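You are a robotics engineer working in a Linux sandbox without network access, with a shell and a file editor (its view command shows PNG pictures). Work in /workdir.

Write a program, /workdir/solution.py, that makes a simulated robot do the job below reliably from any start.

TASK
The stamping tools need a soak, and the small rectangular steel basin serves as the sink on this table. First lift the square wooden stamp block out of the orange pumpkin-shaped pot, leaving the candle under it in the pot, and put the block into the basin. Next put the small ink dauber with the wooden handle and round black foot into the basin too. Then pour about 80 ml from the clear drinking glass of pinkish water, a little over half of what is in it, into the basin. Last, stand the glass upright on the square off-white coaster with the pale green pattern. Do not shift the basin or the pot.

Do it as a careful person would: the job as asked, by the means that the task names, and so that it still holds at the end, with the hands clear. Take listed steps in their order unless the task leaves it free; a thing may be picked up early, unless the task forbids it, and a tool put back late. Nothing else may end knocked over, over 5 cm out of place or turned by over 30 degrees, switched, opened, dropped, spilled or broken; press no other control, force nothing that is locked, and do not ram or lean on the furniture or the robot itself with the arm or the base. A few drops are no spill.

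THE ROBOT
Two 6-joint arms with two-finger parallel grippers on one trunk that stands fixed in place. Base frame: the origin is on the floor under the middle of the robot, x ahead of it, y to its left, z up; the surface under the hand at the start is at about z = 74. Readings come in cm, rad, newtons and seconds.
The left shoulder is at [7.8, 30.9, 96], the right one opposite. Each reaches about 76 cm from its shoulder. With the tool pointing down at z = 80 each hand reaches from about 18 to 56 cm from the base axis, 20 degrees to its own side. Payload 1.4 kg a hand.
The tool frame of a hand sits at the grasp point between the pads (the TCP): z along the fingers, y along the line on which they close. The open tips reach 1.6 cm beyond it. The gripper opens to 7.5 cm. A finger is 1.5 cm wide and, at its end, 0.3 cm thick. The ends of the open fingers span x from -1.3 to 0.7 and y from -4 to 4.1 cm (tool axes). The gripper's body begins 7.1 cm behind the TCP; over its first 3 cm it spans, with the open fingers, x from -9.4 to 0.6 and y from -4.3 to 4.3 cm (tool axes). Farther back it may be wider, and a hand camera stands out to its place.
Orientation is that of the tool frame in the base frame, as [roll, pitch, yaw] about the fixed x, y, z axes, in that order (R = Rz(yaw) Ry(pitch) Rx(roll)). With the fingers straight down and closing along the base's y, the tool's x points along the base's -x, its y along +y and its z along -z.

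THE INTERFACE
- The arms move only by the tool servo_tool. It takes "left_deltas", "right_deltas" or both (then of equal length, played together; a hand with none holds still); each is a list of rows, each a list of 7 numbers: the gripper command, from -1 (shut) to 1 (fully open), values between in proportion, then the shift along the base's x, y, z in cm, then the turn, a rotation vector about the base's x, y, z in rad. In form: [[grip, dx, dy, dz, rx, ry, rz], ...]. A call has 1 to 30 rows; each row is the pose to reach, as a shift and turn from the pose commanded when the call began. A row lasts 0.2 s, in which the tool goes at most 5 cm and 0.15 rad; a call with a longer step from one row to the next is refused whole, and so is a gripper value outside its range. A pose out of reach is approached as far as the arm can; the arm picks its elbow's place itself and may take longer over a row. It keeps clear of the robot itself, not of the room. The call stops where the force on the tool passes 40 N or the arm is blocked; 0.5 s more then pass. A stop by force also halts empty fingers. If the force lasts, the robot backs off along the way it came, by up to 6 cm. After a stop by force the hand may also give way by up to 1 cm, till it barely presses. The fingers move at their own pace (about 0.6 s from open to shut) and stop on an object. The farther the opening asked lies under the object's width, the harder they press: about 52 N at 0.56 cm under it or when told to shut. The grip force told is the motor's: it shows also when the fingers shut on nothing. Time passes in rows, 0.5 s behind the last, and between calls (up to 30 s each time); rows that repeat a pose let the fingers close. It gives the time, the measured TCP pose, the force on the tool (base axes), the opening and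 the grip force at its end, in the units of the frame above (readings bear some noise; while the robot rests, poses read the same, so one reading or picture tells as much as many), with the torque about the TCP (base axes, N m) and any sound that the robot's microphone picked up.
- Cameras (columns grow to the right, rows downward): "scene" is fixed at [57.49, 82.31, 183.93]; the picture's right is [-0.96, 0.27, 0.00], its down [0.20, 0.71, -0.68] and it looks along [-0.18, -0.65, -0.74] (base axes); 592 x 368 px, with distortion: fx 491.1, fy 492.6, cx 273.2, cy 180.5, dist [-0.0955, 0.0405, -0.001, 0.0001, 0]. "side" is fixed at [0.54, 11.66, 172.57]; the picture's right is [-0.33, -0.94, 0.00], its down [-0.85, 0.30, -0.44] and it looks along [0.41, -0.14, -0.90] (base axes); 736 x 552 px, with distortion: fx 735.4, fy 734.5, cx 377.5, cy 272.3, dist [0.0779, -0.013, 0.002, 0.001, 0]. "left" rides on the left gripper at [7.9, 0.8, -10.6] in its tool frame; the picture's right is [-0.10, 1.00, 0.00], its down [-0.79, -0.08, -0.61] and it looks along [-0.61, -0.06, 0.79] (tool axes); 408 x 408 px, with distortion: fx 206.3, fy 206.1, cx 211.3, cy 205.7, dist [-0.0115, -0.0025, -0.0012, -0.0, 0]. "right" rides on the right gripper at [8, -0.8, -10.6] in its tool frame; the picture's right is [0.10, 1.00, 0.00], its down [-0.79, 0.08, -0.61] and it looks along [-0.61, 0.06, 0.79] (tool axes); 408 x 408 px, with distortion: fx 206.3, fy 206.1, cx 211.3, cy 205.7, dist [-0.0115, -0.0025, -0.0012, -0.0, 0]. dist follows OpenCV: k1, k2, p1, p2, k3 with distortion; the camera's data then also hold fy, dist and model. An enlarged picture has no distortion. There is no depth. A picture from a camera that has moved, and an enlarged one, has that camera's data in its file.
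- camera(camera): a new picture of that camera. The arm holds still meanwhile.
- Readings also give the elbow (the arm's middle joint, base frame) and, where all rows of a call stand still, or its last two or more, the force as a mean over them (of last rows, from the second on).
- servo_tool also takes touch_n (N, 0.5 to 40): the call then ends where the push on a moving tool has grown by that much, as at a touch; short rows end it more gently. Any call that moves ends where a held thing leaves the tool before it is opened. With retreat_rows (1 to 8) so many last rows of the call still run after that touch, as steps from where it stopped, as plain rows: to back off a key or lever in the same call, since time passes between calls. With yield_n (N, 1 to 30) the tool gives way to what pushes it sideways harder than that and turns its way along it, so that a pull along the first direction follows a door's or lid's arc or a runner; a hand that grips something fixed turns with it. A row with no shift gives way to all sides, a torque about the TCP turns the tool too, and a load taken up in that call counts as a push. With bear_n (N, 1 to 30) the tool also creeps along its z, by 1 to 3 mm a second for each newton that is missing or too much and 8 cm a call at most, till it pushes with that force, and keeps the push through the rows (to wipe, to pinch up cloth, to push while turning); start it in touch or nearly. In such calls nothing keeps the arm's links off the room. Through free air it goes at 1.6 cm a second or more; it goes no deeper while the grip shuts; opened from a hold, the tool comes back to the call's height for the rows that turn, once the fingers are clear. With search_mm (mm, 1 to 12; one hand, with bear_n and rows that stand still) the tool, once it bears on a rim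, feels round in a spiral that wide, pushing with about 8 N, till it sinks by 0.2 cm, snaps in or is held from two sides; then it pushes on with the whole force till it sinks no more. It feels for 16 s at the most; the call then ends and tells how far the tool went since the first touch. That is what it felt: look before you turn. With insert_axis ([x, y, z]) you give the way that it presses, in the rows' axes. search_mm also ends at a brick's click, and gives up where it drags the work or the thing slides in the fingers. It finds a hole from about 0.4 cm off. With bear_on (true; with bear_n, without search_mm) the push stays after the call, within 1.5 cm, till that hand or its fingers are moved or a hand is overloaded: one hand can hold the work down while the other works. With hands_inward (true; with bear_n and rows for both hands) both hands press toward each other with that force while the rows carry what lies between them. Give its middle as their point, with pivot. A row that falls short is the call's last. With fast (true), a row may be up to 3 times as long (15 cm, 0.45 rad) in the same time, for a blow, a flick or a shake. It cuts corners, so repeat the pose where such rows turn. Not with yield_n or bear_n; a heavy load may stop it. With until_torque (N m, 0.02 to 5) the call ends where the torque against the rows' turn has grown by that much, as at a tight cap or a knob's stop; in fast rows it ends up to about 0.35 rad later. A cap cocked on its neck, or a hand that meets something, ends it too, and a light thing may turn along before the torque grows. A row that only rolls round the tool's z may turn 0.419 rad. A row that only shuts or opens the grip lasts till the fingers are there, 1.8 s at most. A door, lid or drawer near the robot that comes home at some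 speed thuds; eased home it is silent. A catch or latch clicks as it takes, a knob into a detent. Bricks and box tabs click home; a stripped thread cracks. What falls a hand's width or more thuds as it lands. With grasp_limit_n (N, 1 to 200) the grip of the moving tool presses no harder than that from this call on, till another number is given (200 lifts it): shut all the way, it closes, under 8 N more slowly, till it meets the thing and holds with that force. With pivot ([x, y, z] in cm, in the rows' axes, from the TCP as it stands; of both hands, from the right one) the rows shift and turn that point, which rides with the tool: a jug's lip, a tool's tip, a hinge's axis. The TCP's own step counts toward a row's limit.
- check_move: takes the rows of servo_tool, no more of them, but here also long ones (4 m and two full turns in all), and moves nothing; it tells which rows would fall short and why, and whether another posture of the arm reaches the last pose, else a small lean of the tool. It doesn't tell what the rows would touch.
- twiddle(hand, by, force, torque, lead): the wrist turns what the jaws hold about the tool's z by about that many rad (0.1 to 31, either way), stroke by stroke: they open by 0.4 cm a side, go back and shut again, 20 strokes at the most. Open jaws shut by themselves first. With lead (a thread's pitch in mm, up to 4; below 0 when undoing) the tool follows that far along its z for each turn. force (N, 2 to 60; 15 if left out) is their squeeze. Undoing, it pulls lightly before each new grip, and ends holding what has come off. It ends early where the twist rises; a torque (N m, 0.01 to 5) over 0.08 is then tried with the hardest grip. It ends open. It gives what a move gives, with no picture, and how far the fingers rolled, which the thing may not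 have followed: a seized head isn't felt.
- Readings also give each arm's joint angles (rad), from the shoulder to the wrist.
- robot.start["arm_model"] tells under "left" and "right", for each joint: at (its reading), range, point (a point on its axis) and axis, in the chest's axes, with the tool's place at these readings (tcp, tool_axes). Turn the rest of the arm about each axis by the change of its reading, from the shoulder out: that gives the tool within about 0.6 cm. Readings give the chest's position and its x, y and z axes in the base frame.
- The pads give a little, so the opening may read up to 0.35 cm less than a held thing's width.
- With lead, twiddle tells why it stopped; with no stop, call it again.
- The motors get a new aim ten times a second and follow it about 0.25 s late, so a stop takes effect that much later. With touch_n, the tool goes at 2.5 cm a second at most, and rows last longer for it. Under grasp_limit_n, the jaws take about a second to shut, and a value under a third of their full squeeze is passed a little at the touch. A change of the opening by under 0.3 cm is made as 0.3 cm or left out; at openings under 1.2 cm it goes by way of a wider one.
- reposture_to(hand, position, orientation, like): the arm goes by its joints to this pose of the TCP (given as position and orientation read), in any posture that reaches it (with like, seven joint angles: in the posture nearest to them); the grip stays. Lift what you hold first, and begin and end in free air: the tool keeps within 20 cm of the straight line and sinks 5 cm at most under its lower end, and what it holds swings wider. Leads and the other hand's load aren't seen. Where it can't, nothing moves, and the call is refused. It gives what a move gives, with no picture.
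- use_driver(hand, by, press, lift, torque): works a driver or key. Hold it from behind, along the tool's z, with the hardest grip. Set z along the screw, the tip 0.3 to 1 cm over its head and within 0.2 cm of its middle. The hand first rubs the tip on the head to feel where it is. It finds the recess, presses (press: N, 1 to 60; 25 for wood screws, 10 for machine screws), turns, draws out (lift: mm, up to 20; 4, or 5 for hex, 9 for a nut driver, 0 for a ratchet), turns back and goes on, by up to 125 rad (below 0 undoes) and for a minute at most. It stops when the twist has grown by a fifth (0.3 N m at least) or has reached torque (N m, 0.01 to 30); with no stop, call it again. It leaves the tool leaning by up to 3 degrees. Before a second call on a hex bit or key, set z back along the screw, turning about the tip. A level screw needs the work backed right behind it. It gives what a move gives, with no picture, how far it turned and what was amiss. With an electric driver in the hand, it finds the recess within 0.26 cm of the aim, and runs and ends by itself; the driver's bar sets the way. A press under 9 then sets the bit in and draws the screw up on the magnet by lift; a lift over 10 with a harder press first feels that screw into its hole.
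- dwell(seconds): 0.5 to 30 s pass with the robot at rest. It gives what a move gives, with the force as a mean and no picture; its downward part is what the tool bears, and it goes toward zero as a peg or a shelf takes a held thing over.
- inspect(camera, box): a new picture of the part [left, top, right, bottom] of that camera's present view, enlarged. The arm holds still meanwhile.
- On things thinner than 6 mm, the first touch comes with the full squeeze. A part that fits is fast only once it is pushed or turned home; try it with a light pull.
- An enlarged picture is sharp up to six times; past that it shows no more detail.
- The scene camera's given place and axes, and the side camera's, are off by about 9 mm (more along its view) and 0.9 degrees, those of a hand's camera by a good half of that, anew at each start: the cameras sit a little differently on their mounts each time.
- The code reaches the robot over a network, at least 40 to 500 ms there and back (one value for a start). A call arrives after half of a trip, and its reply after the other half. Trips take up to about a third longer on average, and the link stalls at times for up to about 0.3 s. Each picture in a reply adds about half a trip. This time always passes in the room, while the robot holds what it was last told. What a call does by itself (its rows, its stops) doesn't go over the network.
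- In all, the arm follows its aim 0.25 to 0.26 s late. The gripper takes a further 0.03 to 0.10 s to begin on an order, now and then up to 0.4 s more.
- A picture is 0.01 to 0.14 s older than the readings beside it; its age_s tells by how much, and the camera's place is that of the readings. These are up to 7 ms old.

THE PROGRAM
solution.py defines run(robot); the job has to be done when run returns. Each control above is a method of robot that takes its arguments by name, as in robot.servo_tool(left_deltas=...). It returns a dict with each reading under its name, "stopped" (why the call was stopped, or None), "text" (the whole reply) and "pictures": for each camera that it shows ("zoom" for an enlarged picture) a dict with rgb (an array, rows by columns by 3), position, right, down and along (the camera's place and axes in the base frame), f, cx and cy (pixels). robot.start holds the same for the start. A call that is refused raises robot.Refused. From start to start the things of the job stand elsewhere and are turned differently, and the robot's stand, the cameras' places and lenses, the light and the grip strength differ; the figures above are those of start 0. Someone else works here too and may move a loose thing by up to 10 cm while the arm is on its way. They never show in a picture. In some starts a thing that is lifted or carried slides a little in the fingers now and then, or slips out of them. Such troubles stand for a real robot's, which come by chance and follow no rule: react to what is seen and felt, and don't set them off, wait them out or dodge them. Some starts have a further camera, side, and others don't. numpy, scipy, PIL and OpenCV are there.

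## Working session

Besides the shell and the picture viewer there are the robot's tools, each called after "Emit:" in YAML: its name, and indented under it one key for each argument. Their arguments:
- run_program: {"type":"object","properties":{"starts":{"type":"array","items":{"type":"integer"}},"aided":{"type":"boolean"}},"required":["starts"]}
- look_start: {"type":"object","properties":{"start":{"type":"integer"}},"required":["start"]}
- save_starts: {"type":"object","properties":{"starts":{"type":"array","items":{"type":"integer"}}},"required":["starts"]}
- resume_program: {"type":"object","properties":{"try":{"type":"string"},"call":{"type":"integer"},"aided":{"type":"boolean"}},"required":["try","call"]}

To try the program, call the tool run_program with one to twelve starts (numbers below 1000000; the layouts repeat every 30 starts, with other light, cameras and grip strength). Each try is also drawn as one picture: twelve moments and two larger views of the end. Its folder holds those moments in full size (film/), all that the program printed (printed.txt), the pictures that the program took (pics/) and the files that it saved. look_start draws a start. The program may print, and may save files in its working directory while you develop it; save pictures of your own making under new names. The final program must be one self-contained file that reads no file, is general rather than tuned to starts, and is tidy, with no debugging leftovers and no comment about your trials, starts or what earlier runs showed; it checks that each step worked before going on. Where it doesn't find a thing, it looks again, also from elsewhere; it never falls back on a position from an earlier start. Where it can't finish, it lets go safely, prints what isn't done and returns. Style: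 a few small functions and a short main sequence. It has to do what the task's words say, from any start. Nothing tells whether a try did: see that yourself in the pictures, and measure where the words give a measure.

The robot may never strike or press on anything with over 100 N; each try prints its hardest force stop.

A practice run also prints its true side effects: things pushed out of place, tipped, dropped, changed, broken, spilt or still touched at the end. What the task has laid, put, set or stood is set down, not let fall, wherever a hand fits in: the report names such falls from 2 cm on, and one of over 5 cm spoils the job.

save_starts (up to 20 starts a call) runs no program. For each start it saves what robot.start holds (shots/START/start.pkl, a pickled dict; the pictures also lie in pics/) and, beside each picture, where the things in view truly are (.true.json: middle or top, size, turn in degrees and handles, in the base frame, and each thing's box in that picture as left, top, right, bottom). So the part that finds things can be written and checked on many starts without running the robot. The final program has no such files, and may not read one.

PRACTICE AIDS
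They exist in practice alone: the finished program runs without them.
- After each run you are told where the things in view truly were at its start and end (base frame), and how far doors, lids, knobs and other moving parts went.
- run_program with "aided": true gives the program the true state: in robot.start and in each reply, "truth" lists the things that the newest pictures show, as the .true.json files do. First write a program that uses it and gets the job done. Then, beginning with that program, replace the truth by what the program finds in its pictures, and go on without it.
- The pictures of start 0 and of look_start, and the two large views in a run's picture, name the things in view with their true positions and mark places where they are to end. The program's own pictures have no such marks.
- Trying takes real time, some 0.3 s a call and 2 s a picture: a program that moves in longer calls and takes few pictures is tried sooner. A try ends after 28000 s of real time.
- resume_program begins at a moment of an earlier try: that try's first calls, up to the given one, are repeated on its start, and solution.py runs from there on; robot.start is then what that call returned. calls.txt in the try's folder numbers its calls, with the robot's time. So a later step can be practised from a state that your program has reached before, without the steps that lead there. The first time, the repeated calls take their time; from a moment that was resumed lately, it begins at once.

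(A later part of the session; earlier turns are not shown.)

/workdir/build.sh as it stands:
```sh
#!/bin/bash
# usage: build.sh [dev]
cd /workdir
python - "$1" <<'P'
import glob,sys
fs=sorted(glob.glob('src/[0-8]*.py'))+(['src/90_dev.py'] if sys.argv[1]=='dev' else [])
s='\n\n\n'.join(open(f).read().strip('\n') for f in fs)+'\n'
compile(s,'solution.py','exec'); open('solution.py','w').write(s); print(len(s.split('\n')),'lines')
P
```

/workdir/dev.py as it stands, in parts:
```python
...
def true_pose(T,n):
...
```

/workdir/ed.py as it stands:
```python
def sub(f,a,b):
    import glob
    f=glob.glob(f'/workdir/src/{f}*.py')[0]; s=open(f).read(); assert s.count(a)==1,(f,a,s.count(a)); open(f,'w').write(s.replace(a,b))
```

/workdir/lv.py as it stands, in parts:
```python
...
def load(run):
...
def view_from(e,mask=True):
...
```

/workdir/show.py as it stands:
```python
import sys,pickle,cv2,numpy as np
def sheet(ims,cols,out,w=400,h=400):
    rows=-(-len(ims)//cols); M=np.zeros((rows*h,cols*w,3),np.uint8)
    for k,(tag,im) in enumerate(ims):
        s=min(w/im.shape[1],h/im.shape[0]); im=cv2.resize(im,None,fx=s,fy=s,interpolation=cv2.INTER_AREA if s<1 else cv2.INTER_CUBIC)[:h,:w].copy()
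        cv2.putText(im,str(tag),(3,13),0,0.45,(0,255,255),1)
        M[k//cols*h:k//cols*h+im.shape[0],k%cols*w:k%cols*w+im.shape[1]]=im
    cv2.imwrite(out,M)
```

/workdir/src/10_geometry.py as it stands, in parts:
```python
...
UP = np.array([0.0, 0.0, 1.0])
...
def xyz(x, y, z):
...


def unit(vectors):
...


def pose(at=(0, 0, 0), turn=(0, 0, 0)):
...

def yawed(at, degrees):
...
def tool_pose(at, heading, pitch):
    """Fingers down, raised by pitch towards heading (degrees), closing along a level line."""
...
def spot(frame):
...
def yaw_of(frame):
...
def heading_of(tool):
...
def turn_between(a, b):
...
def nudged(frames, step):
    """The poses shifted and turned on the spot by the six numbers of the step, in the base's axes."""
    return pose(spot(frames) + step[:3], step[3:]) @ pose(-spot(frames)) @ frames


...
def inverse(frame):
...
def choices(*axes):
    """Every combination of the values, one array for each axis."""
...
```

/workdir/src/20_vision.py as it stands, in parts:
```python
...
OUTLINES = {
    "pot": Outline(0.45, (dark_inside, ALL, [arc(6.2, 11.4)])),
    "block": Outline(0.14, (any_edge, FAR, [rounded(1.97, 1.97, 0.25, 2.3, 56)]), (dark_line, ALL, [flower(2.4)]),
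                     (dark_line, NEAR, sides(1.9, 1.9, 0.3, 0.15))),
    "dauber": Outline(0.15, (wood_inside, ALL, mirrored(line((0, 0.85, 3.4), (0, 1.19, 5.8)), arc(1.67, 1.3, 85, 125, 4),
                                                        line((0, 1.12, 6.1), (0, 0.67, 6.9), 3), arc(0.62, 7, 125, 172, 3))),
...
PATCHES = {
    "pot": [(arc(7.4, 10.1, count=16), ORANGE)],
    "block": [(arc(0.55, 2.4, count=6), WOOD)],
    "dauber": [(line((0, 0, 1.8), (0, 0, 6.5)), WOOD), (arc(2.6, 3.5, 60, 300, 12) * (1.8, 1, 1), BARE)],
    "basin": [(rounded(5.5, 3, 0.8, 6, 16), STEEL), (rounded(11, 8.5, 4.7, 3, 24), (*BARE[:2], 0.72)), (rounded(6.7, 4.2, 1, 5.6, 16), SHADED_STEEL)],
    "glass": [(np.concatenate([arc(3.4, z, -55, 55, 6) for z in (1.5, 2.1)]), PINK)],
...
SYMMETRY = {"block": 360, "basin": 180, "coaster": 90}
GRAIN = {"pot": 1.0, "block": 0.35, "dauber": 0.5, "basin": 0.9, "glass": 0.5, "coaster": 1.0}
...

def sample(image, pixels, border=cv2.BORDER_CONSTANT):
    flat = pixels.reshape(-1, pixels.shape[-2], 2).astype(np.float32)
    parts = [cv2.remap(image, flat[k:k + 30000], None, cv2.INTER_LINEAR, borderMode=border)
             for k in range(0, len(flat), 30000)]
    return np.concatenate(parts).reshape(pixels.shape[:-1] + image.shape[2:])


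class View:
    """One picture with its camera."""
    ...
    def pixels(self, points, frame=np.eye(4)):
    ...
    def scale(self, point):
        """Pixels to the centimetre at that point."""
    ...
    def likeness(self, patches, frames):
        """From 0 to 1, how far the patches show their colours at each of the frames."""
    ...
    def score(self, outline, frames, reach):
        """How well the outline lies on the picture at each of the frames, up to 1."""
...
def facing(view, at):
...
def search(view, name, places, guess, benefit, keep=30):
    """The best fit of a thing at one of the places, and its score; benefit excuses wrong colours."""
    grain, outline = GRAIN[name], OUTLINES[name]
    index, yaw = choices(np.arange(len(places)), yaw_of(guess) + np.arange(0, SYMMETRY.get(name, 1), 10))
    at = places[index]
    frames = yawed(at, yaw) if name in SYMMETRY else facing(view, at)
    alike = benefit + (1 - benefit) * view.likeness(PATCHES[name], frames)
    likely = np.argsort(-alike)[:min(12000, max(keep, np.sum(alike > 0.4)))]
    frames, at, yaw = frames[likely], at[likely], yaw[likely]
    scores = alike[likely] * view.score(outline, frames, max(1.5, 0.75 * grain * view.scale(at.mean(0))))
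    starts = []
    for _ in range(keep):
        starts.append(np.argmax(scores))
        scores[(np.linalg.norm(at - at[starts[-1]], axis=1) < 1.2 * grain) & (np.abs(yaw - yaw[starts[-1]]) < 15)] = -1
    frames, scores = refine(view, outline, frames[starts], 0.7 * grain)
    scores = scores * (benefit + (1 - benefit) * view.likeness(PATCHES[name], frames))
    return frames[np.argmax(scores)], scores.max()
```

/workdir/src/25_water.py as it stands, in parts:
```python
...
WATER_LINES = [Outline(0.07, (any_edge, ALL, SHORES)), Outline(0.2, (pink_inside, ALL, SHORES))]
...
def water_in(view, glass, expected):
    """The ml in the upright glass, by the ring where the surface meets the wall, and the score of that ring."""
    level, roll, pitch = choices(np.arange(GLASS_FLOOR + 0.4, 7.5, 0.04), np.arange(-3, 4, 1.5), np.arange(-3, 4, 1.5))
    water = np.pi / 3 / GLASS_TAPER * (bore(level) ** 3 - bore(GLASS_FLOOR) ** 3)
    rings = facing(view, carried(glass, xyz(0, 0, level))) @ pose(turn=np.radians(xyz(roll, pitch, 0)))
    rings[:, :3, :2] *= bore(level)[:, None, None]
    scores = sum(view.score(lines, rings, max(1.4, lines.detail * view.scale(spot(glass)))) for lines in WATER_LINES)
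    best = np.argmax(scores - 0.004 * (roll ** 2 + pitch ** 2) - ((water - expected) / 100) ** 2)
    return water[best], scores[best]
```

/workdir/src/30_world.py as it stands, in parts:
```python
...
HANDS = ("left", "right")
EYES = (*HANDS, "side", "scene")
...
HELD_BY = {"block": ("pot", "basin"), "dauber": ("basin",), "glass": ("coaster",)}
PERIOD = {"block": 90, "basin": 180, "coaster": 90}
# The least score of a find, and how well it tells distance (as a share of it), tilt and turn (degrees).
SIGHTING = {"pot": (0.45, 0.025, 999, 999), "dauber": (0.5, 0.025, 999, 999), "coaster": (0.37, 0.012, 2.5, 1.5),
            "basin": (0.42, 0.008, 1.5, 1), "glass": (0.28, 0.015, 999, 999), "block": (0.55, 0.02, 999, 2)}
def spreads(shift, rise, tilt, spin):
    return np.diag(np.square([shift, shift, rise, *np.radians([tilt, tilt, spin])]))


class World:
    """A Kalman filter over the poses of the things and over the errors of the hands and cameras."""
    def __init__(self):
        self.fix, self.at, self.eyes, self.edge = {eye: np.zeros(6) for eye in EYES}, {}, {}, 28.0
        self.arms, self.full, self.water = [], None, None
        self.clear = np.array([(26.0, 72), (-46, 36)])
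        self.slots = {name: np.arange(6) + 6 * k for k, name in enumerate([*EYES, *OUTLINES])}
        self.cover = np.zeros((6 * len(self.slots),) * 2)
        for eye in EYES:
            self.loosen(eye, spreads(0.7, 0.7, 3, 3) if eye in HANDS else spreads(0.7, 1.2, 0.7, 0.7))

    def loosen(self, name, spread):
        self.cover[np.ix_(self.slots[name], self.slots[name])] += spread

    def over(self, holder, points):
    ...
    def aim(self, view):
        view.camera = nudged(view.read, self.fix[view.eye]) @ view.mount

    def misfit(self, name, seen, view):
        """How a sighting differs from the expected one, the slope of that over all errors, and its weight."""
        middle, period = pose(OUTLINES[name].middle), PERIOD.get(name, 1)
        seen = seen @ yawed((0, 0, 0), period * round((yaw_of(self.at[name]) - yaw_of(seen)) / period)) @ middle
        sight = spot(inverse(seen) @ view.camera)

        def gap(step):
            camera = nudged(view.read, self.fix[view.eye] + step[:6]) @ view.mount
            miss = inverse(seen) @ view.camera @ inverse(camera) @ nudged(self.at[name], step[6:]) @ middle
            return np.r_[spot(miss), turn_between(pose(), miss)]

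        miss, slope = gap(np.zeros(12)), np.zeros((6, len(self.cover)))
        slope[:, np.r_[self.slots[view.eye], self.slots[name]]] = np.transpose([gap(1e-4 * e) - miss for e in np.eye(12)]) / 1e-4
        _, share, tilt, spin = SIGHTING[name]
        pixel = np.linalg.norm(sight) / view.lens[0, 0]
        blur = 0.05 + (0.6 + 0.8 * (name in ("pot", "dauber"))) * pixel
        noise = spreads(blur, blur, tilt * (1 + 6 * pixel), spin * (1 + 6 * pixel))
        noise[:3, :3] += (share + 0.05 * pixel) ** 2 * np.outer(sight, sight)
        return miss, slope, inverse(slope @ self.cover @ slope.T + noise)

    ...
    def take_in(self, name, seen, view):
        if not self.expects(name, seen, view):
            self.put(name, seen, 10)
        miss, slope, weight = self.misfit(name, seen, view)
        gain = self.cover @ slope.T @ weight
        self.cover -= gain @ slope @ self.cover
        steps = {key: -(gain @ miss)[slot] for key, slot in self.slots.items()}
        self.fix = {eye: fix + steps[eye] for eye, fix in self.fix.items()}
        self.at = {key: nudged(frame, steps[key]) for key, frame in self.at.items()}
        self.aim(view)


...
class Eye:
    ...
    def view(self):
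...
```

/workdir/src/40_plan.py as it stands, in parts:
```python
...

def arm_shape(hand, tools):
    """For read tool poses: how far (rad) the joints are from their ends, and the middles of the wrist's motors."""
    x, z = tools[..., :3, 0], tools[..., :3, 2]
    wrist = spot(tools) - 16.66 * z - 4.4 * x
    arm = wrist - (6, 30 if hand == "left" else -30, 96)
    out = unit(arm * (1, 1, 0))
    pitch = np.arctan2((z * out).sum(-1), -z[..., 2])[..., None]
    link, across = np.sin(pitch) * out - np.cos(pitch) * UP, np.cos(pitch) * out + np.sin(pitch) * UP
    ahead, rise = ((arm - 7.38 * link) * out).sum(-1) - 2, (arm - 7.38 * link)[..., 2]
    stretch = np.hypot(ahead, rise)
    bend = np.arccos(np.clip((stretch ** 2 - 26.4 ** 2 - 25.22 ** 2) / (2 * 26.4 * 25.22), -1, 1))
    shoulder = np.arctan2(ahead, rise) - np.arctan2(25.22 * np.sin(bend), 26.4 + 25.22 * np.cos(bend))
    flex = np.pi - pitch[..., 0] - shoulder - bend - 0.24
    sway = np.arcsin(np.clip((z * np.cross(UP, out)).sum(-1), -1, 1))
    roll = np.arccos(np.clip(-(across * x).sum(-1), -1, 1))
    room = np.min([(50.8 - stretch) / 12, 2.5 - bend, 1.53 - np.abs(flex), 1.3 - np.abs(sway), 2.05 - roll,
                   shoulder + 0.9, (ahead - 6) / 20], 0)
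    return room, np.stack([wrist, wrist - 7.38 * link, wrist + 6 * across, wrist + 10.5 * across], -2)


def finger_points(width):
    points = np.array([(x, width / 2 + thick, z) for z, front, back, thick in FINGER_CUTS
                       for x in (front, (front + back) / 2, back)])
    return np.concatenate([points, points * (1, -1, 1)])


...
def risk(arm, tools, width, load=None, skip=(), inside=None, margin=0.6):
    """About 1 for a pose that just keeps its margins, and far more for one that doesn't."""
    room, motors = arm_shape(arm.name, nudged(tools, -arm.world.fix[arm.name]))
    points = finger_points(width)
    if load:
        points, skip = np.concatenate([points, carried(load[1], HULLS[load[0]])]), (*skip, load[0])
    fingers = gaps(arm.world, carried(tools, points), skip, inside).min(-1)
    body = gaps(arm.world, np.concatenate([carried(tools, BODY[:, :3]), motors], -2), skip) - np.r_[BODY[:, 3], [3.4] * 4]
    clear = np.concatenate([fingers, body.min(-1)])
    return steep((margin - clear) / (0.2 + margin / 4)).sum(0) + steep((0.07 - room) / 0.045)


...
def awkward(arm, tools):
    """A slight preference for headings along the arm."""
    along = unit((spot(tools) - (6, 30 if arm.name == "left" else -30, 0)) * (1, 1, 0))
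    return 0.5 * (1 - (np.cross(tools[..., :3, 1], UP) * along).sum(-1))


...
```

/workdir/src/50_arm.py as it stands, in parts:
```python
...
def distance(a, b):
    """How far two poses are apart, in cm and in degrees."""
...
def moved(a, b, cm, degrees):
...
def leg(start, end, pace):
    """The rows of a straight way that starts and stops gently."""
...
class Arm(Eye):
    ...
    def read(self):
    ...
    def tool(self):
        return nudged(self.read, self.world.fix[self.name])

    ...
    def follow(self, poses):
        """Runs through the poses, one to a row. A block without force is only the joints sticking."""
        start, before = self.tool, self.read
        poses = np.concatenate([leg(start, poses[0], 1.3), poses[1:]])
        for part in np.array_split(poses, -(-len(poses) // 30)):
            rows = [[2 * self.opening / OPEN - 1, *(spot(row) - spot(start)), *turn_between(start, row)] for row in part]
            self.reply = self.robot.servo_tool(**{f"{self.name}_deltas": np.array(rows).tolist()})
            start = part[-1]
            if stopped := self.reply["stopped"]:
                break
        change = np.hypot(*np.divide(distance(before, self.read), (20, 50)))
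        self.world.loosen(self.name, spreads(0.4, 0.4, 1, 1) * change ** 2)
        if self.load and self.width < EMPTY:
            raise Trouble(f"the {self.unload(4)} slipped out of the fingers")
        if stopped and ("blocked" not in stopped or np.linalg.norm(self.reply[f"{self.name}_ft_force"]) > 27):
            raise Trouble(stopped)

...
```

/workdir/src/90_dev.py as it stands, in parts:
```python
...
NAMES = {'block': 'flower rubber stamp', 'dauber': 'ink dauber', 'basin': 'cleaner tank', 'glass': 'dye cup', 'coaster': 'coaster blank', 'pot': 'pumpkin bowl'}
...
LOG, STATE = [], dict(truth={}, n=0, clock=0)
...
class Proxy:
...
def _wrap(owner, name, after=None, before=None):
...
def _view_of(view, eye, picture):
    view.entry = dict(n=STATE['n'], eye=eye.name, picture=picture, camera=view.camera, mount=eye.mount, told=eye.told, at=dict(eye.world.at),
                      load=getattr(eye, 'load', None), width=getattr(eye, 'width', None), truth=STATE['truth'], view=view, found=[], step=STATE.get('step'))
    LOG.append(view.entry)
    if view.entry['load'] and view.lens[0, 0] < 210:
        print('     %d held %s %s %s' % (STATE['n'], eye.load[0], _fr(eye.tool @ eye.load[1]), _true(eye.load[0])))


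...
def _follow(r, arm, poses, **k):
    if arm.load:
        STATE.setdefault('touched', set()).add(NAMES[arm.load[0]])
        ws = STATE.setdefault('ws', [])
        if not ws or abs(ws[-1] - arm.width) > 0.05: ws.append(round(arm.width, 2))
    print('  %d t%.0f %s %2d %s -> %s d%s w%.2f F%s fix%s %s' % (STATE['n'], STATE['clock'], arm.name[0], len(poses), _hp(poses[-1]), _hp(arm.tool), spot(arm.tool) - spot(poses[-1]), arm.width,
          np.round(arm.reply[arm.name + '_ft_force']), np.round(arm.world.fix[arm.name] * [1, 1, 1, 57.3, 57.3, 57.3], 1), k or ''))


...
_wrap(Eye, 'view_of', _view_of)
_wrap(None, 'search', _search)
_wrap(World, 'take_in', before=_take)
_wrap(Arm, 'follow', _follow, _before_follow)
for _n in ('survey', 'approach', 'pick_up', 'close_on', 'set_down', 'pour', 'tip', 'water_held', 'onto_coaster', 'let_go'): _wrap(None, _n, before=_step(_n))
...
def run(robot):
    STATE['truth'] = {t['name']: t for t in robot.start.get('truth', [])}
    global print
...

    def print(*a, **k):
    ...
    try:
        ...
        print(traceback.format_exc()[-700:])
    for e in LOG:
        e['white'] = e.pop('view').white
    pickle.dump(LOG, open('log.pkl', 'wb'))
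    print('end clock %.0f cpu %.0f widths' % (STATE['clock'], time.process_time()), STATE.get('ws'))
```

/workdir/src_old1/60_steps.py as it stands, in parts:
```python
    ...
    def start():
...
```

```bash
cd /workdir && cat kin.py | head -40; head -12 d1.py d2.py d3.py d4.py | cut -c1-170; python - <<'E'
import pickle
s=pickle.load(open('/workdir/shots/0/start.pkl','rb'))
print([k for k in s]); m=s['arm_model']; print(m.keys()); print(m['right'])
E
```

```text
def ik(hand,p,R):
    """margin to the joint limits (rad), stretch (cm), wrist point"""
    side=1 if hand=='left' else -1
    x,z=R[...,0],R[...,2]
    w=p-16.66*z-4.4*x-[6,30*side,96]
    az=np.arctan2(w[...,1],w[...,0])
    out=np.stack([np.cos(az),np.sin(az),0*az],-1); lat=np.stack([-np.sin(az),np.cos(az),0*az],-1)
    dot=lambda a,b:(a*b).sum(-1)
    pitch=np.arctan2(dot(z,out),-z[...,2]); yaw=np.arcsin(dot(z,lat))
    r=dot(w,out)-7.38*np.sin(pitch)-2; h=w[...,2]+7.38*np.cos(pitch)
    a,b=26.4,25.22
    d=np.hypot(r,h)
    bend=np.arccos(np.clip((d*d-a*a-b*b)/(2*a*b),-1,1))
    q2=np.arctan2(r,h)-np.arctan2(b*np.sin(bend),a+b*np.cos(bend))
    q5=np.pi-pitch-q2-bend-0.24
    x0=-(np.cos(pitch)[...,None]*out+np.sin(pitch)[...,None]*np.array([0,0,1]))
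    roll=np.arctan2(dot(np.cross(x0,x),z),dot(x0,x))
    return np.stack([az,q2,bend+0.24,q5,yaw,roll,d],-1)
==> d1.py <==
from lv import *
def parts(v,name,f):
    o=OUTLINES[name]; sight=np.linalg.norm(spot(inverse(f)@v.camera)-o.middle); reach=max(1.4,o.detail*v.lens[0,0]/sight)
    on,out,w=v.trace(o,f[None]); c=v.contrast(o,on,out,reach,[-reach,0,reach])[0,:,0]; c=c*(2-c); w=w[0]*sample(v.free,on)[0]
    return 'edge %.2f'%v.score(o,f[None],reach)[0]+' ['+' '.join('%.2f/%d'%((a*b).sum()/max(b.sum(),1),b.sum()) for a,b in zip(np.split(c,o.ends),np.split(w,o.ends)))+'] 
def tones(v,pts,f):
    c=v.colours(v.pixels(pts,f),1)-v.white; return xyz(c[...,1],warmth(c),pinkness(c))
if __name__=='__main__':
  L=load(sys.argv[1]); name=sys.argv[2]
  for e in L:
    if str(e['n']) in sys.argv[3:]:
        v=view_from(e); f0=true_pose(e['truth'],name)

==> d2.py <==
from d1 import *
L=load('008'); ims=[]
for e in L:
    if e['n'] in (4,11,15,42):
        v=view_from(e); f0=true_pose(e['truth'],'basin')
        dx,dy=choices([-1.5,0,1.5],[-1.5,0,1.5]); fr,s=refine(v,OUTLINES['basin'],pose(xyz(dx,dy,0))@f0,1); f=fr[np.argmax(s)]
        im=draw(v,OUTLINES['basin'],f,k=2); im=np.clip(im*1.3,0,255).astype(np.uint8)
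        ims.append((e['n'],im))
sheet(ims,2,'v/a.png',640,640)

==> d3.py <==
from lv import *
G=Outline(0.14,(any_line,ALL,[arc(3.85,9.1,0,354,60)]),(any_line,ALL,mirrored(line((0.93,3.75,8.6),(0.93,3.75,1.5),14))),(pink_inside,ALL,[arc(3.5,1.0,-70,70,16)]))
ims=[]
for r,ns in (('009_1',(84,98,124)),('009_3',(87,99)),('009_5',(87,97)),('009_7',(83,)),('009_1',(144,))):
  for e in load(r):
    if e['n'] in ns:
        v=view_from(dict(e,load=None))
        if e['load']: f0=v.camera@inverse(e['mount'])@e['load'][1]
        else: f0=e['at']['glass']
        s=spot(inverse(f0)@v.camera); f0=f0@yawed((0,0,0),np.degrees(np.arctan2(s[1],s[0])))
        st=f0@pose(xyz(*choices([-.7,0,.7],[-.7,0,.7],[-.7,0,.7])))
        fr,sc=refine(v,G,st,0.5,(3,3,0.1)); f=fr[np.argmax(sc)]

==> d4.py <==
from lv import *
for r in sys.argv[1:]:
    L=load(r); o=''
    for e in L:
        if e['load'] and e['load'][0]=='glass' and e['picture']['f']<210 and NAMES['glass'] in e['truth']:
            t=e['truth'][NAMES['glass']]; tool=e['camera']@inverse(e['mount']); g=tool@e['load'][1]
            ref='coaster' if e['step'] in('approach coaster',) or o.count('|')>9 else 'basin'
            d=''
            if NAMES[ref] in e['truth']:
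                c=carried(g,np.array([[0,0,4.6]]))[0]-spot(e['at'][ref]); d=np.array(t['centre'])-spot(true_pose(e['truth'],ref))-c
            o+='|%d %s %.1f/%.1f w%.2f %s '%(e['n'],ref[0],tilt_of(g),t['tilt'],e['width'],np.round(d,1) if len(d) else '')
            p=np.degrees(np.arccos(-(inverse(e['load'][1]))[2,2]))
['stopped', 'text', 'clock', 'left_position', 'left_orientation', 'left_ft_force', 'left_ft_torque', 'left_width', 'left_grasp_force', 'left_joint angles', 'left_elbow', 'right_position', 'right_orientation', 'right_ft_force', 'right_ft_torque', 'right_width', 'right_grasp_force', 'right_joint angles', 'right_elbow', 'chest position', 'chest axes', 'pictures', 'arm_model']
dict_keys(['left', 'right'])
{'at': [0.40474, 0.04451, 0.0, 1.65544, 1.4371, 1.56434, 0.40649], 'range': [[-2.58309, 3.01942], [-1.53589, 2.05949], [0.0, 0.0], [0.03491, 3.05433], [-1.53589, 1.53589], [0.03491, 3.10669], [-2.05949, 2.05949]], 'point': [[6.0, -30.0, -4.09], [7.84, -29.21, 0.0], [7.84, -29.21, 0.0], [8.92, -28.75, 26.37], [31.96, -18.88, 29.17], [35.62, -17.31, 21.79], [32.0, -18.84, 18.24]], 'axis': [[0.0, 0.0, 1.0], [-0.3938, 0.9192, 0.0], [0.0, 0.0, 0.0], [-0.3938, 0.9192, 0.0], [-0.3938, 0.9192, 0.0], [-0.9192, -0.3938, -0.0045], [0.0016, 0.0078, -1.0]], 'slides': [False, False, False, False, False, False, False], 'tcp': [27.62, -18.73, 5.13], 'tool_axes': [[-1.0, 0.0016, -0.0016], [0.0016, 1.0, 0.0078], [0.0016, 0.0078, -1.0]]}
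```

```bash
cd /workdir && cat > h1.py <<'E'
from lv import *
def jac(hand,T):
    x,y,z,p=T[:3,0],T[:3,1],T[:3,2],T[:3,3]
    base=np.array([6,30 if hand=='left' else -30,96.]); w=p-16.66*z-4.4*x; arm=w-base
    out=unit(arm*(1,1,0)); lat=np.cross(UP,out); pitch=np.arctan2(z@out,-z[2]); link=np.sin(pitch)*out-np.cos(pitch)*UP; across=np.cos(pitch)*out+np.sin(pitch)*UP
    w4=w-7.38*link; ahead=(w4-base)@out-2; rise=(w4-base)[2]; d=np.hypot(ahead,rise)
    bend=np.arccos(np.clip((d*d-26.4**2-25.22**2)/(2*26.4*25.22),-1,1)); sh=np.arctan2(ahead,rise)-np.arctan2(25.22*np.sin(bend),26.4+25.22*np.cos(bend))
    s=base+2*out; el=s+26.4*(np.sin(sh)*out+np.cos(sh)*UP)
    return np.array([np.r_[np.cross(a,p-q),a] for a,q in ((UP,base),(lat,s),(lat,el),(lat,w4),(across,w),(z,w))]).T
D=[]
for d in sorted(glob.glob('runs/01[45789]*')+glob.glob('runs/02*')):
    try: L=pickle.load(open(d+'/log.pkl','rb'))
    except Exception: continue
    for hand in HANDS:
        seq=[]
        for e in L:
            if e['eye']!=hand: continue
            Cr=View(e['picture']).camera; read=Cr@inverse(e['told'])
            for name in ('basin','coaster'):
                fs=[f for f in e['found'] if f[0]==name and f[2]>(0.6 if name=='basin' else 0.72)]
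                if not fs or NAMES[name] not in e['truth']: continue
                _,f,s,cam=max(fs,key=lambda f:f[2]); T=true_pose(e['truth'],name); per=PERIOD[name]
                f=f@yawed((0,0,0),per*round((yaw_of(T)-yaw_of(f))/per))
                tool=T@inverse(f)@cam@inverse(e['mount'])
                err=np.r_[spot(tool)-spot(read),turn_between(read,tool)]
                if np.linalg.norm(err[:3])>8 or np.linalg.norm(err[3:])>0.3: continue
                seq.append(dict(n=e['n'],read=read,err=err,J=jac(hand,read),obj=spot(T)+(3*UP if name=='basin' else 0),cam=spot(cam),zoom=e['picture']['f']>210,name=name,glass=bool(e['load'] and e['load'][0]=='glass')))
        if len(seq)>2: D.append((d,hand,seq))
pickle.dump(D,open('v/errs.pkl','wb')); print(len(D),sum(len(s[2]) for s in D))
for d,h,seq in D[-6:]:
    print(d,h)
    for s in seq:
        if s['zoom']: print('  ',s['n'],s['name'][:3],'h%4.0f'%heading_of(s['read']),spot(s['read']).round(),(s['err']*[1,1,1,57.3,57.3,57.3]).round(1),'q',(np.linalg.solve(s['J'],s['err'])*57.3).round(1))
E
python h1.py
```

```text
62 630
runs/020_start46 right
   6 bas h   8 [ 31. -12. 105.] [ 0.1 -1.   0.6 -3.2 -0.5  3.8] q [-0.2  0.4 -1.8  2.2 -1.6 -4.7]
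   9 coa h   8 [ 31. -12. 105.] [ 0.1 -0.6  0.3 -3.2 -0.9  3.6] q [ 0.7  0.6 -1.5  1.6 -2.1 -3.7]
   144 coa h   5 [ 35. -18.  91.] [ 0.1 -0.2 -0.3 -4.7 -1.   2.9] q [ 2.1  1.  -0.3 -0.  -3.7 -3.1]
runs/020_start47 left
   30 bas h -58 [47. -3. 97.] [ 0.4  0.2  0.3  2.9 -2.6 -1.7] q [-0.6  0.8 -2.4  1.9  2.7  3. ]
   45 bas h -59 [42. -8. 91.] [ 0.3  0.  -0.   2.2 -3.4 -2.9] q [-1.  -0.  -0.  -0.3  2.9  3.4]
runs/020_start47 right
   6 bas h   8 [ 31. -12. 105.] [-0.2 -0.3 -0.  -0.2  1.3 -2.3] q [-0.5  0.5 -0.7  1.6  0.1  1.9]
   9 coa h   8 [ 31. -12. 105.] [ 0.2 -0.5 -0.7  0.2  1.3 -2.9] q [-1.5  0.3  1.1 -0.2  0.6  1.6]
   62 bas h  13 [43. -2. 94.] [-0.  -0.8 -0.1  1.7  1.8 -2.4] q [-1.5 -0.6  1.   0.3  1.9  1.8]
   78 bas h  13 [ 46. -11.  93.] [-0.1 -0.3 -0.2  0.5  2.2 -2.2] q [-0.7  1.3 -1.9  2.5  0.6  2. ]
   137 coa h  31 [ 29. -30.  94.] [ 0.4  1.  -0.2 -0.1  3.5 -3.8] q [ 4.3  3.1 -2.   0.1 -3.8  7.6]
runs/020_start48 left
   31 bas h -52 [45.  1. 95.] [ 0.1  0.   0.2  1.2 -0.2 -1.7] q [-0.2  1.  -2.2  1.9  0.5  1.7]
   45 bas h -18 [49.  3. 89.] [-0.1 -0.   0.1  0.8  0.4 -1.8] q [-0.2  0.6 -1.5  1.5 -0.1  1.7]
   62 bas h -29 [45. -4. 93.] [ 0.   0.4  0.1 -0.4  0.4 -2.1] q [ 0.7 -0.9  1.2 -0.5 -1.7  2.3]
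   77 bas h -29 [47.  5. 93.] [-0.3 -0.1  0.2  1.7 -0.1 -2. ] q [-0.8  0.4 -1.2  1.5  0.8  1.7]
runs/020_start48 right
   6 bas h   8 [ 31. -12. 105.] [-0.2 -0.5  0.4  0.3  0.6 -1.3] q [-0.9 -0.4 -0.5  1.3  0.4  0.5]
   9 coa h   8 [ 31. -12. 105.] [-0.1 -0.7  0.1  0.7  0.3 -1. ] q [-1.3 -1.2  1.1 -0.1  0.8 -0.1]
   103 bas h  33 [ 38.  -2. 104.] [-0.1 -0.3  0.1 -0.3  1.5 -1.4] q [-0.4  0.6 -1.5  2.3  0.   1.3]
   139 coa h   9 [ 36. -22.  88.] [ 0.1 -0.1 -0.3  0.5  1.4 -0.7] q [-0.5  1.3 -1.   1.   0.6  0.7]
   175 coa h  12 [ 36. -23.  88.] [ 0.1 -0.3 -0.1  0.9  1.5 -0.8] q [-1.3  1.1 -1.3  1.4  1.3  0.1]
runs/020_start49 right
   6 bas h   8 [ 31. -12. 105.] [-0.8  0.5 -0.4 -3.1  1.8 -2. ] q [ 2.5  2.3 -2.   3.6 -2.7  4. ]
   9 coa h   8 [ 31. -12. 105.] [ 0.1 -1.6  0.1 -0.9  2.7 -0.4] q [-3.1  0.6 -1.2  2.9  1.7 -2.4]
   32 bas h   0 [57. -8. 93.] [-0.1 -0.3 -0.5 -2.9  3.6 -1.5] q [ 0.2  4.7 -8.6  8.8 -1.7  0.9]
   64 bas h  31 [49.  2. 97.] [-0.  -1.2 -1.3 -1.8  1.9  0.1] q [-1.   0.4  1.2  0.8  0.4 -1.1]
   82 bas h  31 [52. -3. 95.] [-0.2 -0.2 -0.9 -2.9  3.  -1.3] q [ 0.5  3.9 -5.9  6.1 -1.8  0.9]
   106 bas h  37 [ 58. -15.  99.] [-0.2 -0.3 -0.9 -1.2  4.2 -0.3] q [-0.1  3.3 -5.3  6.5 -0.2 -0.1]
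   144 coa h -14 [ 35. -37.  93.] [ 0.4  0.9 -0.6  0.3  4.7 -0.5] q [ 3.3  4.6 -3.7  3.8 -3.2  2.1]
```

```bash
cd /workdir && cat > h2.py <<'E'
from dev import *
from scipy.optimize import minimize
from scipy.linalg import block_diag
D=pickle.load(open('v/errs.pkl','rb')); r=np.pi/180
def skew(v): return np.array([[0,-v[2],v[1]],[v[2],0,-v[0]],[-v[1],v[0],0]])
def lever(d): return np.block([[np.eye(3),-skew(d)],[np.zeros((3,3)),np.eye(3)]])  # twist at point q -> at q+d
P=[]
for d,h,seq in D:
    seq=[s for s in seq if s['zoom'] or not any(t['zoom'] and t['name']==s['name'] and 0<t['n']-s['n']<6 for t in seq)]
    n=len(seq); J=np.concatenate([s['J'] for s in seq]); R=np.concatenate([block_diag(s['read'][:3,:3],s['read'][:3,:3]) for s in seq]); I=np.tile(np.eye(6),(n,1))
    t=np.r_[0,np.cumsum([np.hypot(*np.divide(distance(a['read'],b['read']),(20,50)))**2 for a,b in zip(seq,seq[1:])])]
    same=(np.abs(t[:,None]-t)<1e-3)*1.
    comp={}
    comp['q123']=J[:,:3]@J[:,:3].T*r*r; comp['q4']=J[:,3:4]@J[:,3:4].T*r*r; comp['q56']=J[:,4:]@J[:,4:].T*r*r
    comp['toolp']=R[:,:3]@R[:,:3].T; comp['toolr']=R[:,3:]@R[:,3:].T*r*r
    comp['basep']=I[:,:3]@I[:,:3].T; comp['baser']=I[:,3:]@I[:,3:].T*r*r
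    W=np.minimum(t[:,None],t); Dp=np.diag([1,1,1,0,0,0.]); Dr=np.diag([0,0,0,1,1,1.])*r*r
    comp['walkp']=np.kron(W,Dp); comp['walkr']=np.kron(W,Dr); comp['whitep']=np.kron(same,Dp); comp['whiter']=np.kron(same,Dr)
    S=np.kron(same,np.ones((6,6)))
    comp['wq123']=comp['q123']*S; comp['wq456']=(comp['q4']+comp['q56'])*S
    Ls=[lever(spot(s['read'])-s['obj']) for s in seq]
    for nm in ('basin','coaster'):
        comp['n_tilt_'+nm]=block_diag(*[L@np.diag([0,0,0,1,1,0.])@L.T*r*r*(s['name']==nm) for L,s in zip(Ls,seq)])
    comp['n_yaw']=block_diag(*[L@np.diag([0,0,0,0,0,1.])@L.T*r*r for L,s in zip(Ls,seq)])
    comp['n_pos']=np.kron(np.eye(n),Dp); comp['n_sight']=block_diag(*[np.outer(*[np.r_[(s['cam']-s['obj'])/30,0,0,0]]*2) for s in seq])
    P.append((np.concatenate([s['err'] for s in seq]),comp,seq))
noise=['n_tilt_basin','n_tilt_coaster','n_yaw','n_pos','n_sight']
def fit(keys):
    keys=keys+noise; v=np.ones(len(keys))*0.5
    for it in range(60):
        a=np.zeros(len(keys)); b=a.copy(); ll=0
        for y,c,_ in P:
            K=sum(x*c[k] for x,k in zip(v,keys)); Ki=np.linalg.inv(K); al=Ki@y; ll+=0.5*y@al+0.5*np.linalg.slogdet(K)[1]
            a+=[al@c[k]@al for k in keys]; b+=[(Ki*c[k]).sum() for k in keys]
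        v=v*(a/b)**0.8
    E=[]
    for y,c,seq in P:
        K=sum(x*c[k] for x,k in zip(v,keys))
        for i in range(1,len(seq)):
            if not moved(seq[i]['read'],seq[i-1]['read'],8,25): continue
            m=6*i; e=y[m:m+6]-K[m:m+6,:m]@np.linalg.solve(K[:m,:m],y[:m]); o=lever(seq[i]['obj']-spot(seq[i]['read']))@e
            E.append([np.linalg.norm(e[:3]),np.linalg.norm(o[:3]),np.linalg.norm(e[3:])/r])
    print('nll %.0f'%ll,{k:round(float(np.sqrt(x)),2) for k,x in zip(keys,v)},'\n   rms tcp,obj,deg',np.sqrt(np.mean(np.square(E),0)),'p95',np.percentile(E,95,axis=0),'max',np.max(E,0),len(E))
fit(['basep','baser','walkp','walkr'])
fit(['basep','baser','whitep','whiter'])
fit(['toolp','toolr','whitep','whiter'])
fit(['toolp','toolr','basep','baser','walkp','walkr','whitep','whiter'])
fit(['q123','q4','q56','toolp','toolr','basep','baser','walkp','walkr','whitep','whiter','wq123','wq456'])
E
python h2.py
```

```text
nll -5170 {'basep': 0.49, 'baser': 2.14, 'walkp': 0.25, 'walkr': 0.53, 'n_tilt_basin': 0.76, 'n_tilt_coaster': 0.53, 'n_yaw': 0.61, 'n_pos': 0.13, 'n_sight': 0.19} 
   rms tcp,obj,deg [0.72 0.75 1.63] p95 [1.42 1.53 2.73] max [2.35 2.51 4.44] 238
nll -5132 {'basep': 0.44, 'baser': 2.15, 'whitep': 0.26, 'whiter': 0.52, 'n_tilt_basin': 0.67, 'n_tilt_coaster': 0.6, 'n_yaw': 0.63, 'n_pos': 0.05, 'n_sight': 0.21} 
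   rms tcp,obj,deg [0.68 0.72 1.61] p95 [1.37 1.23 2.91] max [2.52 2.65 4.53] 238
nll -4959 {'toolp': 0.44, 'toolr': 2.09, 'whitep': 0.26, 'whiter': 0.71, 'n_tilt_basin': 0.65, 'n_tilt_coaster': 0.66, 'n_yaw': 0.65, 'n_pos': 0.05, 'n_sight': 0.2} 
   rms tcp,obj,deg [0.69 0.82 1.93] p95 [1.33 1.66 3.37] max [2.48 3.97 8.56] 238
nll -5284 {'toolp': 0.23, 'toolr': 1.17, 'basep': 0.41, 'baser': 1.9, 'walkp': 0.17, 'walkr': 0.34, 'whitep': 0.17, 'whiter': 0.1, 'n_tilt_basin': 0.75, 'n_tilt_coaster': 0.56, 'n_yaw': 0.62, 'n_pos': 0.05, 'n_sight': 0.21} 
   rms tcp,obj,deg [0.69 0.7  1.58] p95 [1.4  1.26 2.66] max [2.41 2.8  4.96] 238
nll -5622 {'q123': 0.44, 'q4': 2.08, 'q56': 1.82, 'toolp': 0.21, 'toolr': 0.32, 'basep': 0.57, 'baser': 0.78, 'walkp': 0.0, 'walkr': 0.0, 'whitep': 0.01, 'whiter': 0.0, 'wq123': 0.13, 'wq456': 0.0, 'n_tilt_basin': 0.76, 'n_tilt_coaster': 0.65, 'n_yaw': 0.65, 'n_pos': 0.05, 'n_sight': 0.22} 
   rms tcp,obj,deg [0.63 0.49 1.43] p95 [1.23 0.91 2.51] max [2.29 2.4  4.63] 238
```

```bash
cd /workdir && python - <<'E'
s=open('h2.py').read()
s=s[:s.index("fit(['basep','baser','walkp','walkr'])")]
s=s.replace("    S=np.kron(same","""    G=np.concatenate([s['J']*s['J'][2]/30 for s in seq]); comp['sag']=G@G.T*r*r
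    G=np.concatenate([s['J']@s['J'][2]/30*s['glass'] for s in seq]); comp['load']=np.outer(G,G)*r*r
    comp['basez']=np.outer(I[:,2],I[:,2]); comp['basexy']=I[:,:2]@I[:,:2].T; comp['q456']=comp['q4']+comp['q56']
    S=np.kron(same""")
s+="""
fit(['q123','q456','basep','baser','walkp','walkr'])
fit(['q123','q456','basez','basexy','baser','walkp','walkr','sag','load','toolp'])
fit(['q123','q456','basep','walkp','walkr'])
"""
open('h3.py','w').write(s)
E
python h3.py
```

```text
nll -5521 {'q123': 0.48, 'q456': 1.84, 'basep': 0.53, 'baser': 0.89, 'walkp': 0.08, 'walkr': 0.21, 'n_tilt_basin': 0.77, 'n_tilt_coaster': 0.62, 'n_yaw': 0.62, 'n_pos': 0.12, 'n_sight': 0.2} 
   rms tcp,obj,deg [0.64 0.51 1.42] p95 [1.23 0.93 2.41] max [2.29 2.39 4.68] 238
nll -5585 {'q123': 0.37, 'q456': 1.97, 'basez': 0.29, 'basexy': 0.68, 'baser': 0.67, 'walkp': 0.02, 'walkr': 0.14, 'sag': 0.35, 'load': 0.07, 'toolp': 0.24, 'n_tilt_basin': 0.77, 'n_tilt_coaster': 0.64, 'n_yaw': 0.64, 'n_pos': 0.11, 'n_sight': 0.2} 
   rms tcp,obj,deg [0.63 0.5  1.43] p95 [1.2  0.94 2.46] max [2.26 2.36 4.54] 238
nll -5500 {'q123': 0.48, 'q456': 2.0, 'basep': 0.55, 'walkp': 0.1, 'walkr': 0.25, 'n_tilt_basin': 0.78, 'n_tilt_coaster': 0.61, 'n_yaw': 0.63, 'n_pos': 0.12, 'n_sight': 0.2} 
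   rms tcp,obj,deg [0.64 0.51 1.43] p95 [1.22 0.92 2.38] max [2.23 2.33 4.77] 238
```

```bash
cd /workdir && python - <<'E'
from ed import sub
import re
s=open('src/40_plan.py').read()
a=s.index('def arm_shape'); b=s.index('def finger_points')
open('src/40_plan.py','w').write(s[:a]+s[b:])
open('src/15_joints.py','w').write('''# ---------------------------------------------------------------- the arm's joints

SHOULDERS = {"left": np.array([6, 30, 96.0]), "right": np.array([6, -30, 96.0])}
UPPER_ARM, FOREARM = 26.4, 25.22


def arm_shape(hand, tools):
    """For read tool poses: how far (rad) the joints are from their ends, a point on each joint's axis, and these axes."""
    x, z = tools[..., :3, 0], tools[..., :3, 2]
    wrist = spot(tools) - 16.66 * z - 4.4 * x
    out = unit((wrist - SHOULDERS[hand]) * (1, 1, 0))
    level, root = np.cross(UP, out), SHOULDERS[hand] + 2 * out
    pitch = np.arctan2((z * out).sum(-1), -z[..., 2])
    across = out * np.cos(pitch)[..., None] + UP * np.sin(pitch)[..., None]
    knuckle = wrist - 7.38 * np.cross(level, across)
    ahead, rise = ((knuckle - root) * out).sum(-1), (knuckle - root)[..., 2]
    stretch = np.hypot(ahead, rise)
    bend = np.arccos(np.clip((stretch ** 2 - UPPER_ARM ** 2 - FOREARM ** 2) / (2 * UPPER_ARM * FOREARM), -1, 1))
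    lean = np.arctan2(ahead, rise) - np.arctan2(FOREARM * np.sin(bend), UPPER_ARM + FOREARM * np.cos(bend))
    elbow = root + UPPER_ARM * (out * np.sin(lean)[..., None] + UP * np.cos(lean)[..., None])
    flex = np.pi - pitch - lean - bend - 0.24
    sway = np.arcsin(np.clip((z * level).sum(-1), -1, 1))
    roll = np.arccos(np.clip(-(across * x).sum(-1), -1, 1))
    room = np.min([(50.8 - stretch) / 12, 2.5 - bend, 1.53 - np.abs(flex), 1.3 - np.abs(sway), 2.05 - roll,
                   lean + 0.9, (ahead - 6) / 20], 0)
    points = np.broadcast_arrays(SHOULDERS[hand], root, elbow, knuckle, wrist, wrist)
    return room, np.stack(points, -2), np.stack(np.broadcast_arrays(UP, level, level, level, across, z), -2)


def leverage(eye, frames):
    """How a hand or a fixed camera is shifted and turned by each of its errors: six of its place, six of its joints."""
    joints = np.zeros((6, 6))
    if eye in SHOULDERS:
        _, points, axes = arm_shape(eye, frames)
        joints = np.concatenate([np.cross(axes, spot(frames)[..., None, :] - points), axes], -1)
    return np.concatenate([np.broadcast_to(np.eye(6), joints.shape), joints], -2)
''')
sub('10','pose(spot(frames) + step[:3], step[3:])','pose(spot(frames) + step[..., :3], step[..., 3:])')
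sub('40','''    room, motors = arm_shape(arm.name, nudged(tools, -arm.world.fix[arm.name]))
''','''    room, joints, axes = arm_shape(arm.name, arm.world.reading(arm.name, tools))
    motors = joints[..., [3, 4, 4, 4], :] + [[0], [0], [6], [10.5]] * axes[..., 4:5, :]
''')
sub('40','(spot(tools) - (6, 30 if arm.name == "left" else -30, 0))','(spot(tools) - SHOULDERS[arm.name])')
sub('30','''    return np.diag(np.square([shift, shift, rise, *np.radians([tilt, tilt, spin])]))''','''    return np.square([shift, shift, rise, *np.radians([tilt, tilt, spin])])''')
sub('30','''        self.fix, self.at, self.eyes, self.edge = {eye: np.zeros(6) for eye in EYES}, {}, {}, 28.0
''','''        self.errors, self.at, self.eyes, self.edge = {eye: np.zeros(12) for eye in EYES}, {}, {}, 28.0
''')
sub('30','''        self.slots = {name: np.arange(6) + 6 * k for k, name in enumerate([*EYES, *OUTLINES])}
        self.cover = np.zeros((6 * len(self.slots),) * 2)
        for eye in EYES:
            self.loosen(eye, spreads(0.7, 0.7, 3, 3) if eye in HANDS else spreads(0.7, 1.2, 0.7, 0.7))

    def loosen(self, name, spread):
        self.cover[np.ix_(self.slots[name], self.slots[name])] += spread
''','''        self.slots = {name: 12 * k + np.arange(12 if name in EYES else 6) for k, name in enumerate([*EYES, *OUTLINES])}
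        self.cover = np.zeros((12 * len(self.slots),) * 2)
        for eye in EYES:
            self.loosen(eye, np.r_[spreads(0.6, 0.6 if eye in HANDS else 1.2, 0.9, 0.9), np.radians(JOINT_ERRORS) ** 2])

    def loosen(self, name, spread):
        slot = self.slots[name][:len(spread)]
        self.cover[slot, slot] += spread

    def corrected(self, eye, reads):
        return nudged(reads, self.errors[eye] @ leverage(eye, reads))

    def reading(self, eye, tools):
        return nudged(tools, -self.errors[eye] @ leverage(eye, tools))
''')
sub('30','''PERIOD = {''','''JOINT_ERRORS = (0.5, 0.5, 0.5, 2.2, 2.2, 2.2)
PERIOD = {''')
sub('30','view.camera = nudged(view.read, self.fix[view.eye]) @ view.mount\n\n','view.camera = self.corrected(view.eye, view.read) @ view.mount\n\n')
sub('30','''        sight = spot(inverse(seen) @ view.camera)

        def gap(step):
            camera = nudged(view.read, self.fix[view.eye] + step[:6]) @ view.mount
            miss = inverse(seen) @ view.camera @ inverse(camera) @ nudged(self.at[name], step[6:]) @ middle
            return np.r_[spot(miss), turn_between(pose(), miss)]

        miss, slope = gap(np.zeros(12)), np.zeros((6, len(self.cover)))
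        slope[:, np.r_[self.slots[view.eye], self.slots[name]]] = np.transpose([gap(1e-4 * e) - miss for e in np.eye(12)]) / 1e-4
''','''        sight, levers = spot(inverse(seen) @ view.camera), leverage(view.eye, view.read)

        def gap(step):
            camera = nudged(view.read, (self.errors[view.eye] + step[:12]) @ levers) @ view.mount
            miss = inverse(seen) @ view.camera @ inverse(camera) @ nudged(self.at[name], step[12:]) @ middle
            return np.r_[spot(miss), turn_between(pose(), miss)]

        miss, slope = gap(np.zeros(18)), np.zeros((6, len(self.cover)))
        slope[:, np.r_[self.slots[view.eye], self.slots[name]]] = np.transpose([gap(1e-4 * e) - miss for e in np.eye(18)]) / 1e-4
''')
sub('30','noise = spreads(blur, blur, tilt * (1 + 6 * pixel), spin * (1 + 6 * pixel))','noise = np.diag(spreads(blur, blur, tilt * (1 + 6 * pixel), spin * (1 + 6 * pixel)))')
sub('30','self.fix = {eye: fix + steps[eye] for eye, fix in self.fix.items()}','self.errors = {eye: errors + steps[eye] for eye, errors in self.errors.items()}')
sub('30','"coaster": (0.37, 0.012, 2.5, 1.5)','"coaster": (0.37, 0.012, 1.5, 1.2)')
sub('50','return nudged(self.read, self.world.fix[self.name])','return self.world.corrected(self.name, self.read)')
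sub('50','''        start, before = self.tool, self.read
        poses = np.concatenate([leg(start, poses[0], 1.3), poses[1:]])
''','''        poses = np.concatenate([[self.tool], leg(self.tool, poses[0], 1.3), poses[1:]])
        (start,), poses = np.split(self.world.reading(self.name, poses), [1])
        before = self.read
''')
sub('50','spreads(0.4, 0.4, 1, 1) * change ** 2','spreads(0.2, 0.2, 0.4, 0.4) * change ** 2')
sub('90','''np.round(arm.world.fix[arm.name] * [1, 1, 1, 57.3, 57.3, 57.3], 1)''','''np.round(arm.world.errors[arm.name] @ leverage(arm.name, arm.read) * [1, 1, 1, 57.3, 57.3, 57.3], 1)''')
# memory
sub('20','''def sample(image, pixels, border=cv2.BORDER_CONSTANT):
    flat = pixels.reshape(-1, pixels.shape[-2], 2).astype(np.float32)
    parts = [cv2.remap(image, flat[k:k + 30000], None, cv2.INTER_LINEAR, borderMode=border)
             for k in range(0, len(flat), 30000)]
    return np.concatenate(parts).reshape(pixels.shape[:-1] + image.shape[2:])
''','''def sample(image, pixels, border=cv2.BORDER_CONSTANT):
    flat = pixels.reshape(-1, pixels.shape[-2], 2).astype(np.float32)
    return cv2.remap(image, flat, None, cv2.INTER_LINEAR, borderMode=border).reshape(pixels.shape[:-1] + image.shape[2:])


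def in_batches(rate, items, size=150):
    return np.concatenate([rate(items[k:k + size]) for k in range(0, len(items), size)])
''')
sub('20','''    at = places[index]
    frames = yawed(at, yaw) if name in SYMMETRY else facing(view, at)
    alike = benefit + (1 - benefit) * view.likeness(PATCHES[name], frames)
    likely = np.argsort(-alike)[:min(12000, max(keep, np.sum(alike > 0.4)))]
    frames, at, yaw = frames[likely], at[likely], yaw[likely]
    scores = alike[likely] * view.score(outline, frames, max(1.5, 0.75 * grain * view.scale(at.mean(0))))
    starts = []
''','''
    def placed(picks):
        return yawed(places[index[picks]], yaw[picks]) if name in SYMMETRY else facing(view, places[index[picks]])

    def colour(frames):
        return benefit + (1 - benefit) * view.likeness(PATCHES[name], frames)

    alike = in_batches(lambda picks: colour(placed(picks)), np.arange(len(index)), 2000)
    likely = np.argsort(-alike)[:min(12000, max(keep, np.sum(alike > 0.4)))]
    frames, at, turn = placed(likely), places[index[likely]], yaw[likely]
    reach = max(1.5, 0.75 * grain * view.scale(at.mean(0)))
    scores, starts = alike[likely] * in_batches(lambda some: view.score(outline, some, reach), frames), []
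''')
sub('20','(np.abs(yaw - yaw[starts[-1]]) < 15)','(np.abs(turn - turn[starts[-1]]) < 15)')
sub('20','''    scores = scores * (benefit + (1 - benefit) * view.likeness(PATCHES[name], frames))
''','''    scores *= colour(frames)
''')
sub('25','''    scores = sum(view.score(lines, rings, max(1.4, lines.detail * view.scale(spot(glass)))) for lines in WATER_LINES)
''','''    scale = view.scale(spot(glass))
    scores = in_batches(lambda some: sum(view.score(lines, some, max(1.4, lines.detail * scale)) for lines in WATER_LINES), rings)
''')
sub('90','''view=view, found=[]''','''found=[]''')
sub('90','''    for e in LOG:
        e['white'] = e.pop('view').white
''','')
sub('90','''_wrap(None, 'search', _search)''','''_wrap(None, 'search', _search)
_wrap(Eye, 'view', lambda view, eye: view.entry.update(white=view.white))
_wrap(Eye, 'zoom', lambda view, *a: view.entry.update(white=view.white))''')
sub('90',"""    print('end clock %.0f cpu %.0f widths' % (STATE['clock'], time.process_time()), STATE.get('ws'))""","""    import resource
    print('end clock %.0f cpu %.0f mem %d widths' % (STATE['clock'], time.process_time(), resource.getrusage(resource.RUSAGE_SELF).ru_maxrss // 1024), STATE.get('ws'))""")
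E
./build.sh dev; cat > h4.py <<'E'
from lv import *
import resource
exec(open('h1.py').read().split('D=[]')[0].split('from lv import *')[1])
T=tool_pose((45,-10,90),30,35)@pose(turn=(0.1,0.2,0.3))
print(np.abs(leverage('right',T)[6:].T-jac('right',T)).max(), leverage('right',np.array([T,T])).shape, leverage('side',T).shape)
ns={}
for f in ('10_geometry','40_plan'): 
    s=open(f'src_old3/{f}.py').read(); exec(s if f[0]=='1' else s[s.index('def arm_shape'):s.index('def finger_points')],ns)
room,j,a=arm_shape('right',T); r0,m0=ns['arm_shape']('right',T); print(room,r0,np.abs(j[[4,3,4,4]]+[[0],[0],[6],[10.5]]*a[4]-m0).max())
L=load('020_41'); v=view_from(L[1]); W=World()
for name in OUTLINES:
    t=time.time(); f,s=search(v,name,xyz(*choices(np.arange(28,65,GRAIN[name]),np.arange(-46,36,GRAIN[name])),74),pose(),0)
    print(name,spot(f),'%.2f %.1fs'%(s,time.time()-t),resource.getrusage(resource.RUSAGE_SELF).ru_maxrss//1024)
E
python h4.py
```

```text
1455 lines
2.944560151263431e-10 (2, 12, 6) (12, 6)
0.8328083122291341 0.8328083122188887 3.2957814255496487e-10
pot [42.06 20.06 73.73] 0.84 0.1s 122
block [46.53 28.49 74.74] 0.31 1.3s 149
dauber [35.36 -8.96 74.22] 0.81 0.1s 149
basin [48.95  1.41 73.34] 0.66 1.3s 149
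glass [ 62.82 -11.62  73.66] 0.24 0.1s 149
coaster [ 47.18 -13.34  74.12] 0.84 0.2s 149
```

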